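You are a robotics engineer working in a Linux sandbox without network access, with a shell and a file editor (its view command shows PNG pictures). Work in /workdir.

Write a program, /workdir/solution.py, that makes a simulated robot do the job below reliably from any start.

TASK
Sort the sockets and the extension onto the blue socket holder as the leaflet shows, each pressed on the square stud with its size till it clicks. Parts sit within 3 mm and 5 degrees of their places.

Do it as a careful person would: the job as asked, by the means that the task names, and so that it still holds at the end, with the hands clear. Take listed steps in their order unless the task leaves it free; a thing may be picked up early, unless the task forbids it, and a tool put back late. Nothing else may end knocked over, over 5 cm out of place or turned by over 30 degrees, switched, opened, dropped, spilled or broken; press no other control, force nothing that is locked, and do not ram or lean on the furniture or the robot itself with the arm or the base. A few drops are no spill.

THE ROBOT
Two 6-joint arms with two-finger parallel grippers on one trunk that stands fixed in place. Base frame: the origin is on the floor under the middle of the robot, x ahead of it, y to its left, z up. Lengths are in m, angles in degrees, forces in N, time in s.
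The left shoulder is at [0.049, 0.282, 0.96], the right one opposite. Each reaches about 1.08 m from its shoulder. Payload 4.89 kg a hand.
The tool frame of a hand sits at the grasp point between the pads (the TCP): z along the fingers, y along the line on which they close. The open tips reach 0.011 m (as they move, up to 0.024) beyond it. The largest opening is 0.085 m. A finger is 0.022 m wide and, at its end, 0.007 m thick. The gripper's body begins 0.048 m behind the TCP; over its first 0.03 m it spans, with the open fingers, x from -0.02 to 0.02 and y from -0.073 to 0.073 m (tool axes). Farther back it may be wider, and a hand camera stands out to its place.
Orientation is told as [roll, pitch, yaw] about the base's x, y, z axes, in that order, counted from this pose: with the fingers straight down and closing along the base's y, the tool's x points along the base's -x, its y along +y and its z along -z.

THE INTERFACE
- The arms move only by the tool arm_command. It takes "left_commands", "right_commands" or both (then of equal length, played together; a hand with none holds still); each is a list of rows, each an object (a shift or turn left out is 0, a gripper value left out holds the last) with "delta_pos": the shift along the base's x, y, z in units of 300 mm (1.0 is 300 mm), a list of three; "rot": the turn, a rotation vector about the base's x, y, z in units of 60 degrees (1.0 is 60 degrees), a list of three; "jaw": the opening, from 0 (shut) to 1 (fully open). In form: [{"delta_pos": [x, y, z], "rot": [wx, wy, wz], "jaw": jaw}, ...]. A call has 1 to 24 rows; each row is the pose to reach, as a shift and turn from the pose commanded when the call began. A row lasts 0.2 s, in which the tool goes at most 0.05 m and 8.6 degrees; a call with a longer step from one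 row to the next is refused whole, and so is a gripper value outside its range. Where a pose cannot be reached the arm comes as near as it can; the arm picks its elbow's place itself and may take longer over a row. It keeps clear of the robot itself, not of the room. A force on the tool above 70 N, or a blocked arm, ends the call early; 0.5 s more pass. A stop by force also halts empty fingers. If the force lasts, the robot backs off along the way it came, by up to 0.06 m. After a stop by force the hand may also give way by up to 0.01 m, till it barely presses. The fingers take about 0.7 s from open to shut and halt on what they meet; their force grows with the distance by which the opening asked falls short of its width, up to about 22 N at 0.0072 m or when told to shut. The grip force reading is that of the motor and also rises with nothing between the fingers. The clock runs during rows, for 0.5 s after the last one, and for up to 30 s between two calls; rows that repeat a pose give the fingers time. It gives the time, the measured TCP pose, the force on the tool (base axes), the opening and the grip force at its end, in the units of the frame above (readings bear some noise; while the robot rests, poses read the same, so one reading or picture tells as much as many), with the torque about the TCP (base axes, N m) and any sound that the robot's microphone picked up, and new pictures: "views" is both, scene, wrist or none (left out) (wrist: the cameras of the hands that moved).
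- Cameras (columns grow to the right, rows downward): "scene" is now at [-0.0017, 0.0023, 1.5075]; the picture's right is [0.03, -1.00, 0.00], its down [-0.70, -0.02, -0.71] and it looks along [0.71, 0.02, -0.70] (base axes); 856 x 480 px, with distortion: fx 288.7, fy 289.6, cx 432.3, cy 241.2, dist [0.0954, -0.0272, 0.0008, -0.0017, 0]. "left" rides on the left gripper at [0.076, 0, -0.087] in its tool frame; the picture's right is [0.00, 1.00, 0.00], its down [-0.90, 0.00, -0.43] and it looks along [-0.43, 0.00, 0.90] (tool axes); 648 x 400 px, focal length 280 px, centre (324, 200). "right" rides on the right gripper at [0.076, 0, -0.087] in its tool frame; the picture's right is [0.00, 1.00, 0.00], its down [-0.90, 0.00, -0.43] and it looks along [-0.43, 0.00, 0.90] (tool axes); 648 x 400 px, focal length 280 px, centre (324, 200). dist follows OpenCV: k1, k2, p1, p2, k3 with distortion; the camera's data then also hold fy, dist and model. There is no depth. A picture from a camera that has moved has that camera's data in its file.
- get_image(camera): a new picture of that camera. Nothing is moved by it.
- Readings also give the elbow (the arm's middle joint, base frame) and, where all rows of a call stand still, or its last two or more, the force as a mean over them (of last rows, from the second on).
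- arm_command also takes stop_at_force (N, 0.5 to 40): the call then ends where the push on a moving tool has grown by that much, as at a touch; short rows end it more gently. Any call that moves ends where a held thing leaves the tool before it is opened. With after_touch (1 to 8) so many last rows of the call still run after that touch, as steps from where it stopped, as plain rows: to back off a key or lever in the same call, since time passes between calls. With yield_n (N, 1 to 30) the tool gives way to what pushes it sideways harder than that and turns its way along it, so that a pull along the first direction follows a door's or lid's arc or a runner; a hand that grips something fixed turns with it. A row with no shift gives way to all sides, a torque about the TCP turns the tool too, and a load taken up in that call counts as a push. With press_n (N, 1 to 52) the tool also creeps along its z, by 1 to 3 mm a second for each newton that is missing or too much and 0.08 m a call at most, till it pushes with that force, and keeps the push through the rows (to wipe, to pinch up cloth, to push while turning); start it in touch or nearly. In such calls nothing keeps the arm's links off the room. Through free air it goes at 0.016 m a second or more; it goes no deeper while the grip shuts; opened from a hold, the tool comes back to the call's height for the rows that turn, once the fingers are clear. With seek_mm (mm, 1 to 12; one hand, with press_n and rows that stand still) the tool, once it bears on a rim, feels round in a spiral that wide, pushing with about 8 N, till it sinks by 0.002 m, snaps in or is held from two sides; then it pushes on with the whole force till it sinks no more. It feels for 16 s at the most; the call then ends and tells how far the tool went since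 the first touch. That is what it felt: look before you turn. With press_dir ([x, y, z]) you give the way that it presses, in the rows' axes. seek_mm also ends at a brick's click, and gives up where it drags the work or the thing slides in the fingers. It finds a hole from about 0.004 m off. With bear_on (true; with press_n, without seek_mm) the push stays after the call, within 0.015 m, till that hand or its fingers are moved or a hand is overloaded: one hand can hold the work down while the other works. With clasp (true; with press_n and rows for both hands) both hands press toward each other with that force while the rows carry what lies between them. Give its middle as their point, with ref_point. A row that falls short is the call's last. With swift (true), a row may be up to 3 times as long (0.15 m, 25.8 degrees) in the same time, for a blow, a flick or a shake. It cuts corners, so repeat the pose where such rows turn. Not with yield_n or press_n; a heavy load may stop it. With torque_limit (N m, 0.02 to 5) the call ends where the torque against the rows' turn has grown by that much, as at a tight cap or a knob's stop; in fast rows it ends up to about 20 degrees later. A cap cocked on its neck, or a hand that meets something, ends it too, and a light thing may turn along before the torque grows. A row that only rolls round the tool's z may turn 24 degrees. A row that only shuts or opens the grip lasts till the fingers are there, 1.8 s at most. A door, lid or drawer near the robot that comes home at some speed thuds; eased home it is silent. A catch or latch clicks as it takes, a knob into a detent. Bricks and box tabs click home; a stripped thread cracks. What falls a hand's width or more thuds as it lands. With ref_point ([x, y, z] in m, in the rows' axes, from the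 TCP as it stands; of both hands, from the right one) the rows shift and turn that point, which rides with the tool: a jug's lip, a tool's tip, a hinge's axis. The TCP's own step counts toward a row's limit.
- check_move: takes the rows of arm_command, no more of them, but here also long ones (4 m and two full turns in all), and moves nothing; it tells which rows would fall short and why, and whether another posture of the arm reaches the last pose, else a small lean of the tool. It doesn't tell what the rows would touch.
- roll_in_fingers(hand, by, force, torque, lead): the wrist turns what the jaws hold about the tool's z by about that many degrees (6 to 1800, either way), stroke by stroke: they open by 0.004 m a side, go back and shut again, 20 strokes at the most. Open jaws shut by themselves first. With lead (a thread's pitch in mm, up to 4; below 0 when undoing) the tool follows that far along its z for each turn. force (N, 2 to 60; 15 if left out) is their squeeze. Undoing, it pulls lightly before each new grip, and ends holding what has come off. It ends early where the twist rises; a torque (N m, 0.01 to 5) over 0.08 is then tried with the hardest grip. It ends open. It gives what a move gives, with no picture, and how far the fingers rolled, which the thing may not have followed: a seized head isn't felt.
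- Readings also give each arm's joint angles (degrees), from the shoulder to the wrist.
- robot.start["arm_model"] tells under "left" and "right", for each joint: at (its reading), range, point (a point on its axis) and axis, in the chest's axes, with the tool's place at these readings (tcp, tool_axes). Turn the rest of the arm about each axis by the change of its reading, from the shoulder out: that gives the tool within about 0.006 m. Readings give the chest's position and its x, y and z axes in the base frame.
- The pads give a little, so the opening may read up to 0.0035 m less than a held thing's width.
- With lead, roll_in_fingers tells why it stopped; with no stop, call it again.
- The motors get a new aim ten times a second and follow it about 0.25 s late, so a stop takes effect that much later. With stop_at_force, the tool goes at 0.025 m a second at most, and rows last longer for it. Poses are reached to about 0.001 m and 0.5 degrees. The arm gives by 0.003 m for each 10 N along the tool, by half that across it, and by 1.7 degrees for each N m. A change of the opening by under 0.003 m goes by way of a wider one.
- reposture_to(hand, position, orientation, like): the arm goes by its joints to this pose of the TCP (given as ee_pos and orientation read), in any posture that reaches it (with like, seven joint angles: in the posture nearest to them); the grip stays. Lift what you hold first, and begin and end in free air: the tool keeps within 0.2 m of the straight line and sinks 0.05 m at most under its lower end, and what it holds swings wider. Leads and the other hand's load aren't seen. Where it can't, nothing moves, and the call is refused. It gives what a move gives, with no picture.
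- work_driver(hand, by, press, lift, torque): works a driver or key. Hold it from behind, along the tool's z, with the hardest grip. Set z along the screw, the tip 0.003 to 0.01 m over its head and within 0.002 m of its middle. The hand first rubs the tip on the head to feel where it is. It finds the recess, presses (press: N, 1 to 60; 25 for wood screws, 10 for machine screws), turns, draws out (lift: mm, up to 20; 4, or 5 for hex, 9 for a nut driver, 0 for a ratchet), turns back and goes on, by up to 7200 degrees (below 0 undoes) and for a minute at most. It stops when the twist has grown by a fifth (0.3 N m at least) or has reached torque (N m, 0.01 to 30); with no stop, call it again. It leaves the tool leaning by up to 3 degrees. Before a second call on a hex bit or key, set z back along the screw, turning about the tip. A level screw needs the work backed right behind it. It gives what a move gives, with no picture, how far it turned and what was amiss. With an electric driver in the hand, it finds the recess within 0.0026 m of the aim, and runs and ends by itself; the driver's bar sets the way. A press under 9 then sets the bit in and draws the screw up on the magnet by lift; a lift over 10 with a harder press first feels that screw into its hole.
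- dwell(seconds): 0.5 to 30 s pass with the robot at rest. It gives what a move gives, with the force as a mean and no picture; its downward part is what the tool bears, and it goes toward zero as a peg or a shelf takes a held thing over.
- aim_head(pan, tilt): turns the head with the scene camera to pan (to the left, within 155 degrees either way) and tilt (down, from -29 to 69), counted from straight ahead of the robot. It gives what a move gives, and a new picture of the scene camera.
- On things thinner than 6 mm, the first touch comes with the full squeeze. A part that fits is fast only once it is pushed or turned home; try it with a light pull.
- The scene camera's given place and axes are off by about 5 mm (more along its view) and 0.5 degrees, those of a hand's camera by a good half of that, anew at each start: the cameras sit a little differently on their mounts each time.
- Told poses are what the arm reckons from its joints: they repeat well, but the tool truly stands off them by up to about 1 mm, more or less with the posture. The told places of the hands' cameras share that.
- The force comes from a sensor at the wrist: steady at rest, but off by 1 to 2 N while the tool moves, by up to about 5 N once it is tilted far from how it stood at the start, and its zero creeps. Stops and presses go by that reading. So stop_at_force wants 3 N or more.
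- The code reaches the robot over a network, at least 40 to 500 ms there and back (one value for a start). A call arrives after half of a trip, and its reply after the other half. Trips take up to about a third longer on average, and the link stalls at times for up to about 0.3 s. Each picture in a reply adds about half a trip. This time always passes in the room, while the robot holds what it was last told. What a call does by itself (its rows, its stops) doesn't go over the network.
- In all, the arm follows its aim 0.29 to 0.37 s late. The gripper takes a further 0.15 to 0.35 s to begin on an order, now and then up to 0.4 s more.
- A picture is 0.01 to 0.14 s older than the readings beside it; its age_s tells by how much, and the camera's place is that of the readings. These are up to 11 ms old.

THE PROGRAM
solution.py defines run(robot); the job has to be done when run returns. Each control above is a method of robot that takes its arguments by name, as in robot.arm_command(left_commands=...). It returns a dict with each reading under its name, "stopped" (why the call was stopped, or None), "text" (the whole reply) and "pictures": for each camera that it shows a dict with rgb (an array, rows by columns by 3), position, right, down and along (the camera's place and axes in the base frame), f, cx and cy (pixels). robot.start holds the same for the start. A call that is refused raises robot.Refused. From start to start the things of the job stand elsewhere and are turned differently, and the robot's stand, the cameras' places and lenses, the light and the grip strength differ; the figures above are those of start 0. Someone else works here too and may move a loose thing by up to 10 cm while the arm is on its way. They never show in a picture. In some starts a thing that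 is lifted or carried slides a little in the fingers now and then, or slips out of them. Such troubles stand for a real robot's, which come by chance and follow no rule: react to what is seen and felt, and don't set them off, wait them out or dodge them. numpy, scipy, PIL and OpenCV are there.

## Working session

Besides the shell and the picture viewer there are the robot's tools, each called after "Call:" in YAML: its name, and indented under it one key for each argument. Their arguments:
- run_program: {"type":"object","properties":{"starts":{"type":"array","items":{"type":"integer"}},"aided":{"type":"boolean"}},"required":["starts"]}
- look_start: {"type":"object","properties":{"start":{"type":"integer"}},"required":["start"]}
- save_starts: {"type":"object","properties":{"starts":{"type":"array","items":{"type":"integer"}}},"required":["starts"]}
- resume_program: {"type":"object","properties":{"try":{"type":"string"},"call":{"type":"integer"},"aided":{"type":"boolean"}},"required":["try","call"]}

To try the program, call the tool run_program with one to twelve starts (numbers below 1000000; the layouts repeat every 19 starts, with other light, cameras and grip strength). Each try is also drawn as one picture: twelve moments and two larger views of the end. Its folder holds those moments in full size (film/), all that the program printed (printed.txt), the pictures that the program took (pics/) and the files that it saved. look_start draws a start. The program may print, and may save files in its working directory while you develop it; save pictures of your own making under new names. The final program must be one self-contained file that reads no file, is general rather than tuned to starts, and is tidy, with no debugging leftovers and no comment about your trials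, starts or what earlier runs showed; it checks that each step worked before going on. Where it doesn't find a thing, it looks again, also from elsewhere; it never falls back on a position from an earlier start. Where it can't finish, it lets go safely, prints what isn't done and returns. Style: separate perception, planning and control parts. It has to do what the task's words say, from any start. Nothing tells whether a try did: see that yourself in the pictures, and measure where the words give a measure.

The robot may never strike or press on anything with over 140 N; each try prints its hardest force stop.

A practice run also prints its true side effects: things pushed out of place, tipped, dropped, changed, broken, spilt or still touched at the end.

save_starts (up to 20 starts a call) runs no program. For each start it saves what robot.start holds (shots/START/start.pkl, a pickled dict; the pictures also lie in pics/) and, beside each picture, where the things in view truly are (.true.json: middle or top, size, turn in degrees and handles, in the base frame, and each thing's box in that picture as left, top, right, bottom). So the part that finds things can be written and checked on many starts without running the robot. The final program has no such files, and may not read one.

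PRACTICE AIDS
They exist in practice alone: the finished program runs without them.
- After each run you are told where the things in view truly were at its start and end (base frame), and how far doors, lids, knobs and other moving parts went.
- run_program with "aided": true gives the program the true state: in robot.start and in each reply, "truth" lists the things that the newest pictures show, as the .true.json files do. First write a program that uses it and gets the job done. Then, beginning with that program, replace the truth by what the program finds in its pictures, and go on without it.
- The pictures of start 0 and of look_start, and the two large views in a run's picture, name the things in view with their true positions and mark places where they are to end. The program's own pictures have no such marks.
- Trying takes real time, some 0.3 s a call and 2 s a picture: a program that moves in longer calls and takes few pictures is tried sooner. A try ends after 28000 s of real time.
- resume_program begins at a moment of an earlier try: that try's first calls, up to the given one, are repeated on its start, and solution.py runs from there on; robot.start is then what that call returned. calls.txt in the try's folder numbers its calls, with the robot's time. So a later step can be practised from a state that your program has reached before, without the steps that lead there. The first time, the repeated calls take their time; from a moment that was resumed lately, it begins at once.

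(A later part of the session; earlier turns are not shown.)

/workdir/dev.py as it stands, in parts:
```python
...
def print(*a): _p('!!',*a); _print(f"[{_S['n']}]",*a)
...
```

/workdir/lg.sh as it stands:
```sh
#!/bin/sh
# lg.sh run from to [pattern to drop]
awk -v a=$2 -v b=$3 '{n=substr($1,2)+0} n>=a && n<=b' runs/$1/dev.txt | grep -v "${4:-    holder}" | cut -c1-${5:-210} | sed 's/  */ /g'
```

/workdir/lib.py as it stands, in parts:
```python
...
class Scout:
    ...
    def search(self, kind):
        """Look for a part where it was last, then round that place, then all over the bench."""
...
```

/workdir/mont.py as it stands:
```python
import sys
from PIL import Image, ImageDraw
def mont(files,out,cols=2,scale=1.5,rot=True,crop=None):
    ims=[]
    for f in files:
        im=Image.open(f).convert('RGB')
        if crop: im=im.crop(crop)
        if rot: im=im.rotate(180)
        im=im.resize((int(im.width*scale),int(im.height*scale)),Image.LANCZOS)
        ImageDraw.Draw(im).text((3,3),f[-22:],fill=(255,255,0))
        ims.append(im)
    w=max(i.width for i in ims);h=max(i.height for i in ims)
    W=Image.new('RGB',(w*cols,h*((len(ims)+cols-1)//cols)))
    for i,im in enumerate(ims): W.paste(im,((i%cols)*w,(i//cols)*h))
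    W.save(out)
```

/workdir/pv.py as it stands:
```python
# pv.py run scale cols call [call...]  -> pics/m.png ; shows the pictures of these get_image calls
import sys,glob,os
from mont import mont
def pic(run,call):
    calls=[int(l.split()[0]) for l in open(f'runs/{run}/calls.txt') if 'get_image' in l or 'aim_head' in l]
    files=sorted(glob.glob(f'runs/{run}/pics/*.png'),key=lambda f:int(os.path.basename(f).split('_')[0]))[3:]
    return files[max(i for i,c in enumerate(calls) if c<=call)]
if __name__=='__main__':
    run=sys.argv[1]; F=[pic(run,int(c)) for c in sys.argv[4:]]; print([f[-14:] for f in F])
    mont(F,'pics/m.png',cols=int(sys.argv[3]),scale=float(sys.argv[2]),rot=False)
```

View /workdir/pics/m.png

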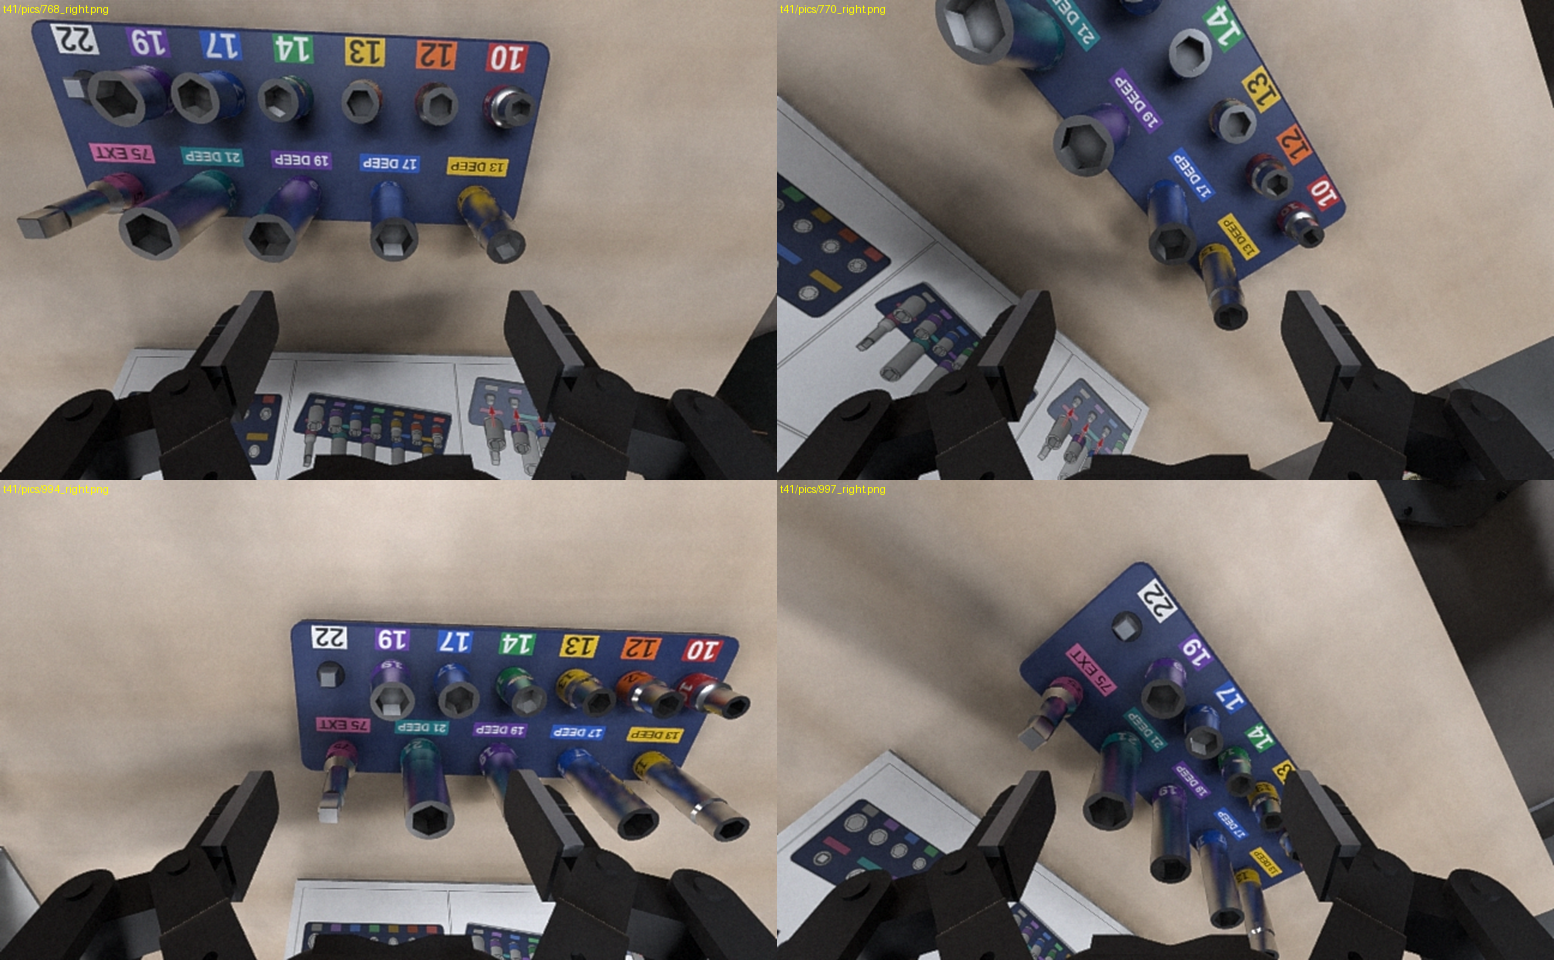

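```bash
cd /workdir && cat > t22.py <<'EOF'
import re,sys,glob,numpy as np
for f in sorted(glob.glob('runs/'+sys.argv[1]+'/dev.txt')):
    L=open(f).read().split('\n'); out=[]; name=''
    for i,l in enumerate(L):
        m=re.match(r'\[\d+\] (.*) plan (\w+) tilt (\d+)',l)
        if m: name=m[1].replace('socket ','').replace('deep ','d').replace('extension','ext')+'/'+m[3]
        if 'PRESS' in l:
            n=next((x for x in L[i:] if 'standing' in x),'')
            m=re.search(r'\[([^\]]*)\]\)',n[6:])
            out.append(name+':'+('%.1f'%np.hypot(*map(float,m[1].split(',')[:2])) if m else 'None'))
    print(f[5:-8],' '.join(out))
EOF
python t22.py '01[346]*'; grep RESCUE runs/016_start41/dev.txt | grep -v None | cut -c1-110 | sed 's/  */ /g' | head -12;  grep '!!' runs/016_start41/dev.txt | head -12
```

```text
013_start23 d13/0:0.5 d17/0:0.2 d19/0:0.7 d21/0:0.3 10/0:0.2 12/0:0.0 13/0:0.2 14/0:0.1 17/0:0.2 19/20:0.2 22/0:0.1
014_start32 
014_start33 d13/0:0.2 d17/0:0.0 d19/10:0.4 d21/0:0.2 ext/20:0.2 10/0:0.0 12/0:0.1 13/0:0.3 14/0:0.3 19/0:0.1 22/20:0.0
014_start34 
014_start35 
014_start36 d13/0:0.1 d17/0:0.1 d19/30:0.1 d21/0:0.2
014_start37 d13/0:0.3 d19/20:0.0 d21/10:0.3 ext/0:0.5 10/0:0.2 12/0:0.0 14/0:0.3 17/0:0.2 19/10:0.0 22/20:0.1
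014_start38 
014_start39 
016_start40 d13/0:0.2 d17/0:1.8 d19/0:0.1 d21/0:0.2 ext/10:0.1 10/0:0.4 12/0:0.0 13/0:0.3 14/0:0.1 17/0:0.1 19/0:0.1 19/0:0.1
016_start41 d13/0:0.1 d17/0:0.3 d19/0:0.2 d21/30:0.2 ext/20:0.4 10/0:0.2 12/0:0.2 13/0:0.1 14/0:0.7 17/10:0.2 19/10:0.3
016_start42 d13/0:0.1 d17/0:0.2 d19/0:0.6 ext/0:0.4 10/0:0.1 12/0:0.1 13/0:0.3 14/0:0.1 19/0:0.2 d17/38:0.6 d21/0:0.1 17/20:0.1
016_start43 d13/0:0.2 d17/20:0.3 d19/0:1.3 d21/0:0.6 ext/0:0.2 10/0:0.0 13/0:0.2 14/0:0.2 17/0:0.4 19/10:0.1
[138] RESCUE ('left', (16.6), 'w', 0.02795, 0.012, 'take', ([933.1, 65.3, 777.1]), -59, 18, 'leave', ([794.
[153] RESCUE ('left', (4.0), 'w', 0.02795, 0.012, 'take', ([803.3, 170.7, 771.4]), -1, 34, 'leave', ([810. ,
[341] RESCUE ('left', (10.8), 'w', 0.023, 0.012, 'take', ([611. , 84.9, 766.4]), -20, -50, 'leave', ([696.9
[576] RESCUE ('right', (1.1), 'w', 0.0317, 0.012, 'take', ([ 718.2, -130.7, 805.2]), 0, 18, 'leave', ([ 706
[588] RESCUE ('right', (6.3), 'w', 0.0317, 0.012, 'take', ([ 724.8, -112.4, 816.7]), 86, 40, 'leave', ([ 71
[601] RESCUE ('right', (13.0), 'w', 0.038, 0.012, 'take', ([713.8, -93.2, 815. ]), 7, 34, 'leave', ([ 700.9,
[620] RESCUE ('right', (3.6), 'w', 0.0317, 0.012, 'take', ([724.5, -98.4, 825.5]), 73, 0, 'leave', ([ 715.6,
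[632] RESCUE ('right', (1.4), 'w', 0.0317, 0.012, 'take', ([ 719.9, -123.7, 826.7]), 55, 18, 'leave', ([ 71
[651] RESCUE ('right', (2.7), 'w', 0.0317, 0.012, 'take', ([ 729.1, -130.4, 807.3]), 22, -18, 'leave', ([ 7
[663] RESCUE ('right', (1.5), 'w', 0.0317, 0.012, 'take', ([ 714.5, -129.4, 801.3]), 0, 34, 'leave', ([ 703
[675] RESCUE ('right', (6.5), 'w', 0.0317, 0.012, 'take', ([ 725.4, -127.4, 813.3]), 14, 0, 'leave', ([ 716
[687] RESCUE ('right', (15.4), 'w', 0.038, 0.012, 'take', ([726. , -88.2, 808.8]), -10, 0, 'leave', ([ 710. 
[115] !! deep socket 19: it slipped out of the fingers
[201] !! deep socket 21: it slipped out of the fingers
[320] !! socket 12: it slipped out of the fingers
[561] !! socket 22: it slipped out of the fingers
[569] !! socket 22: no hand gets at it
[581] !! socket 22: the fingers didn't close on it
[593] !! socket 22: the fingers didn't close on it
[606] !! socket 22: the fingers didn't close on it
[613] !! socket 22: no hand gets at it
[625] !! socket 22: the fingers didn't close on it
[637] !! socket 22: the fingers didn't close on it
[644] !! socket 22: no hand gets at it
```

```bash
cd /workdir && cat > t23.py <<'EOF'
import re,sys,glob,numpy as np
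for f in sorted(glob.glob('runs/'+sys.argv[1]+'/dev.txt')):
    L=open(f).read().split('\n'); seen={}
    print(f)
    for i,l in enumerate(L):
        l=re.sub(r'\s+',' ',l)
        m=re.match(r'\[(\d+)\] IDENTIFY (.*) at \[(.*?)\] -> (.*)',l)
        if 'slipped' in l: print(' ',l)
        if not m: continue
        seen[m[2]]=seen.get(m[2],0)+1
        if seen[m[2]]>int(sys.argv[2]) or (len(sys.argv)>3 and re.search(sys.argv[3],m[2])): continue
        a=next(x for x in L[i::-1] if 'anyhow' in x); sc=re.findall(r'\(\((\d\.\d+)\)',a)
        nxt=next((x for x in L[i+1:] if '!!' in x or 'grasp w' in x or 'IDENTIFY' in x),'')
        r=re.sub(r"[()',]|\.\d?","",m[4]); r=re.sub(r'\s+',' ',r)
        print('    ',m[1],m[2].replace('socket ',''),np.round(np.array(m[3].split(),float)[:2]).astype(int),sc[:2],r,'=>','again' if 'IDENT' in nxt else 'OK' if 'grasp' in nxt else nxt.split(': ')[-1][:22])
EOF
python t23.py '016*' 5 22
```

```text
runs/016_start40/dev.txt
     177 deep 21 [ 462 -256] ['0.21', '0.07'] [ 462 -255 741] tip 0 hd 0 => OK
  [272] !! socket 12: it slipped out of the fingers
     280 12 [508  -4] [] None => again
     295 12 [478 158] ['0.62', '0.23'] [479 155 739] tip 0 hd 0 => OK
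  [377] !! socket 14: it slipped out of the fingers
     385 14 [593 -29] [] None => again
     400 14 [710 124] ['0.64', '0.62'] [728 120 753 ] tip 90 hd 173 => OK
     416 14 [650 110] ['0.33', '0.13'] [648 108 739] tip 0 hd 0 => OK
  [510] !! socket 22: it slipped out of the fingers
     645 17 [627 -54] ['0.39', '0.39'] [623 -53 758] tip 0 hd 0 => it isn't between the f
     659 17 [622 -54] ['0.42', '0.42'] [623 -53 758] tip 0 hd 0 => it isn't between the f
     673 17 [623 -54] ['0.41', '0.41'] [623 -54 758] tip 0 hd 0 => it isn't between the f
     687 17 [623 -53] ['0.4', '0.39'] [623 -53 758] tip 0 hd 0 => it isn't between the f
     704 17 [620 -55] ['0.45', '0.44'] [623 -53 758] tip 0 hd 0 => it isn't between the f
     846 19 [669 -70] ['0.48', '0.42'] [672 -72 758] tip 0 hd 0 => it isn't where it was
     857 19 [672 -72] ['0.48', '0.4'] [672 -72 758 ] tip 0 hd 0 => it isn't where it was
     868 19 [672 -72] ['0.48', '0.47'] [672 -72 758 ] tip 0 hd 0 => it isn't where it was
     879 19 [672 -72] ['0.46', '0.44'] [672 -71 758] tip 0 hd 0 => it isn't where it was
     890 19 [672 -72] ['0.47', '0.45'] [672 -72 757] tip 0 hd 0 => it isn't where it was
  [960] !! socket 19: it slipped out of the fingers
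runs/016_start41/dev.txt
  [115] !! deep socket 19: it slipped out of the fingers
     123 deep 19 [814 -51] ['0.19'] None => again
     138 deep 19 [938  50] ['0.58', '0.57'] [961 18 753] tip 90 hd 121 => OK
     153 deep 19 [810 170] ['0.65', '0.65'] [849 170 753] tip 90 hd 179 => OK
     170 deep 19 [810 170] ['0.22', '0.1'] [810 170 739] tip 0 hd 0 => OK
  [201] !! deep socket 21: it slipped out of the fingers
     209 deep 21 [ 813 -112] [] None => again
     223 deep 21 [749 -39] ['0.3', '0.29'] None => again
     230 deep 21 [743 -49] ['0.3', '0.29'] None => again
     237 deep 21 [ 977 -265] ['0.48', '0.23'] [1036 -275 739] tip 0 hd 0 => OK
  [320] !! socket 12: it slipped out of the fingers
     327 12 [752  44] [] None => again
     341 12 [600  89] ['0.71', '0.6'] [582 95 751] tip 90 hd -20 => OK
     356 12 [710 170] ['0.57', '0.36'] [710 170 740] tip 0 hd 0 => OK
  [561] !! socket 22: it slipped out of the fingers
     720 deep 17 [817  19] ['0.32', '0.24'] [815 24 756] tip 0 hd 0 => it isn't between the f
     734 deep 17 [816  24] ['0.45', '0.38'] [815 24 756] tip 0 hd 0 => it isn't between the f
     748 deep 17 [816  24] ['0.45', '0.44'] [815 24 756] tip 0 hd 0 => it isn't between the f
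     762 deep 17 [816  24] ['0.44', '0.27'] [815 23 756] tip 0 hd 0 => it isn't between the f
     776 deep 17 [815  25] ['0.44', '0.44'] [815 24 756 ] tip 0 hd 0 => it isn't between the f
     940 19 [ 747 -129] ['0.32', '0.29'] [ 750 -127 756] tip 0 hd 0 => it isn't between the f
     954 19 [ 751 -128] ['0.37', '0.3'] [ 750 -127 757 ] tip 0 hd 0 => it isn't between the f
     968 19 [ 751 -127] ['0.52', '0.37'] [ 750 -127 756] tip 0 hd 0 => it isn't between the f
     982 19 [ 751 -127] ['0.38', '0.36'] [ 750 -127 756] tip 0 hd 0 => it isn't between the f
     996 19 [ 751 -127] ['0.37', '0.36'] [ 750 -127 757] tip 0 hd 0 => it isn't between the f
runs/016_start42/dev.txt
  [55] !! deep socket 13: it slipped out of the fingers
     62 deep 13 [740 167] [] None => again
     76 deep 13 [657 196] ['0.58', '0.2'] [656 195 754] tip 0 hd 0 => OK
  [176] !! deep socket 21: it slipped out of the fingers
     183 deep 21 [731 -17] ['0.27', '0.25'] None => again
     197 deep 21 [721 -26] ['0.28', '0.25'] None => again
     204 deep 21 [724   6] ['0.25', '0.24'] None => again
     211 deep 21 [664  56] ['0.36', '0.32'] None => again
     242 deep 21 [715 -29] ['0.29', '0.19'] None => again
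  [317] !! extension: it slipped out of the fingers
     325 extension [693  -2] [] None => again
     340 extension [643 119] ['0.46', '0.29'] [637 180 753] tip 77 hd -4 => OK
  [347] !! extension: it slipped out of the fingers
     356 extension [672 180] ['0.39', '0.38'] None => again
     370 extension [556 340] ['0.56', '0.54'] [545 303 752] tip 96 hd 72 => OK
     386 extension [530 270] ['0.62', '0.62'] [566 271 752] tip 96 hd -180 => OK
  [441] !! extension: it slipped out of the fingers
  [500] !! socket 10: it slipped out of the fingers
     508 10 [638 152] ['0.41', '0.26'] None => again
     522 10 [508 120] ['0.6', '0.49'] [512 101 751] tip 90 hd 104 => OK
     537 10 [550 150] ['0.61', '0.6'] [560 135 751] tip 90 hd 120 => OK
     553 10 [530 210] ['0.42', '0.42'] [529 210 740] tip 0 hd 0 => OK
  [638] !! socket 14: it slipped out of the fingers
     645 14 [640  55] [] None => again
     685 14 [458  19] ['0.6', '0.55'] [472 31 751] tip 90 hd -141 => OK
     702 14 [530 -10] ['0.28', '0.1'] [529 -10 740] tip 0 hd 0 => OK
  [744] !! socket 17: it slipped out of the fingers
     752 17 [643  12] ['0.16'] None => again
     767 17 [617 -85] ['0.34', '0.18'] None => again
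     800 17 [617 198] ['0.35', '0.2'] None => again
     807 17 [616 -86] ['0.36', '0.19'] None => again
     843 17 [ 626 -616] ['0.36', '0.36'] None => again
  [1021] !! socket 19: it slipped out of the fingers
     1028 19 [641 -34] ['0.32', '0.27'] None => again
     1043 19 [564  52] ['0.58', '0.55'] [546 52 754] tip 90 hd 2 => OK
     1058 19 [510  30] ['0.55', '0.48'] [494 18 754] tip 90 hd 30 => OK
     1073 19 [510  30] ['0.28', '0.11'] [511 30 740 ] tip 0 hd 0 => OK
  [1236] !! socket 19: it slipped out of the fingers
     1244 19 [514  27] ['0.27', '0.26'] [511 27 740 ] tip 0 hd 0 => OK
     1833 deep 13 [709 183] ['0.37', '0.36'] [705 183 757] tip 0 hd 0 => it isn't where it was
     1844 deep 13 [705 184] ['0.49', '0.38'] [705 183 757] tip 0 hd 0 => it isn't where it was
     1855 deep 13 [705 184] ['0.47', '0.35'] [705 183 757] tip 0 hd 0 => it isn't where it was
     1994 deep 17 [709 121] ['0.38', '0.38'] [704 121 757] tip 0 hd 0 => it isn't between the f
     2008 deep 17 [705 122] ['0.38', '0.23'] [705 121 757] tip 0 hd 0 => it isn't between the f
     2022 deep 17 [704 122] ['0.23', '0.23'] [704 121 757] tip 0 hd 0 => it isn't between the f
     2036 deep 17 [704 122] ['0.4', '0.34'] [704 121 757] tip 0 hd 0 => it isn't between the f
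     2050 deep 17 [705 122] ['0.41', '0.4'] [704 121 757] tip 0 hd 0 => it isn't between the f
     2181 deep 19 [708  59] ['0.39', '0.29'] [704 59 757] tip 0 hd 0 => it isn't where it was
     2192 deep 19 [704  60] ['0.39', '0.28'] [704 59 757] tip 0 hd 0 => it isn't where it was
     2203 deep 19 [704  60] ['0.42', '0.26'] [704 59 757] tip 0 hd 0 => it isn't where it was
     2214 deep 19 [704  60] ['0.28', '0.27'] [704 59 757] tip 0 hd 0 => it isn't where it was
     2225 deep 19 [704  60] ['0.29', '0.29'] [704 60 757] tip 0 hd 0 => it isn't where it was
  [2414] !! deep socket 21: it slipped out of the fingers
  [2753] !! socket 22: it slipped out of the fingers
runs/016_start43/dev.txt
  [179] !! socket 10: it slipped out of the fingers
     187 10 [759 170] ['0.43', '0.42'] [725 126 751] tip 90 hd 1 => no hand gets at it
     194 10 [744 127] ['0.43', '0.43'] [724 127 752] tip 90 hd -2 => no hand gets at it
     201 10 [743 127] ['0.42', '0.42'] None => again
     215 10 [684 202] ['0.64', '0.37'] [665 207 752 ] tip 90 hd -19 => OK
     231 10 [670 230] ['0.66', '0.25'] [668 210 752 ] tip 90 hd 90 => OK
  [297] !! socket 12: it slipped out of the fingers
     304 12 [763 126] ['0.49', '0.26'] [768 126 763 ] tip 0 hd 0 => it isn't between the f
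     317 12 [770 126] ['0.46', '0.3'] [768 126 763] tip 0 hd 0 => it isn't between the f
     330 12 [770 126] ['0.48', '0.31'] [768 126 763 ] tip 0 hd 0 => it isn't between the f
     343 12 [770 126] ['0.47', '0.26'] [768 127 762] tip 0 hd 0 => it isn't between the f
     356 12 [770 126] ['0.45', '0.26'] [769 126 763 ] tip 0 hd 0 => it isn't between the f
  [475] !! socket 13: it slipped out of the fingers
     483 13 [745  51] [] None => again
     522 13 [ 651 -212] ['0.62', '0.62'] [ 665 -225 752 ] tip 90 hd 139 => OK
     537 13 [ 610 -290] ['0.39', '0.39'] [ 608 -289 738] tip 0 hd 0 => OK
  [673] !! socket 22: it slipped out of the fingers
```

```bash
cd /workdir && python pv.py 016_start42 1.0 3 181 195 209 750 765 798; ./lg.sh 016_start42 340 347; ./lg.sh 016_start42 400 442 "    holder\|standing" | tail -n 8; grep -n "FAULT" runs/016_start42/dev.txt | tr '\n' ' '
```

```text
['/214_right.png', '/229_right.png', 's/245_left.png', 's/810_left.png', '/826_right.png', 's/859_left.png']
[340] anyhow [((0.46), ([637.4, 180.7, 753.4]), 'tip', 77, 'hd', -4), ((0.29), ([645.7, 141.5, 747.3]), 'tip', 28, 'hd', -113), ((0.27), ([631.9, 165.7, 782. ]), 'tip', 92, 'hd', 0)]
[340] IDENTIFY extension at [642.7 119. 782.1] -> (([637.4, 180.7, 753.4]), 'tip', 77, 'hd', -4)
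[340] RESCUE ('right', (20.3), 'w', 0.016, 0.012, 'take', ([678.9, 177.9, 783.7]), 176, 0, 'leave', ([580.2, 190. , 772.1]), (0.0), 13, np.False_)
[346] grasp w 0.0125
[347] STOP stopped in row 10 (right hand): the held thing left the tool; the commanded pose is now the measured one
[347] !! extension: it slipped out of the fingers
[431] anyhow [((0.37), ([591.3, 271. , 740.2]), 'tip', 0, 'hd', -101), ((0.26), ([596.5, 206.2, 781.1]), 'tip', 86, 'hd', 2), ((0.17), ([609.4, 230.7, 799.5]), 'tip', 59, 'hd', -107)]
[431] IDENTIFY extension at [590. 270. 777.5] -> (([591.3, 270.7, 740.4]), 'tip', 0, 'hd', 0)
[433] extension plan left tilt 0 yaw 15.0 foot [ 0. 0. 60.5] cost 0.4 spot None at [590.7 270.5 741.4]
[439] grasp w 0.016
[440] grip [-0.3 0.3 61.8] 0.3 -17.2 q 0.67 w 0.016 
[441] HEARD thud
[441] STOP stopped in row 12 (left hand): the held thing left the tool; the commanded pose is now the measured one
[441] !! extension: it slipped out of the fingers
14:[54] FAULT 61:[119] FAULT 204:[316] FAULT 302:[499] FAULT 396:[637] FAULT 450:[743] FAULT 572:[1020] FAULT 1906:[2752] FAULT 
```

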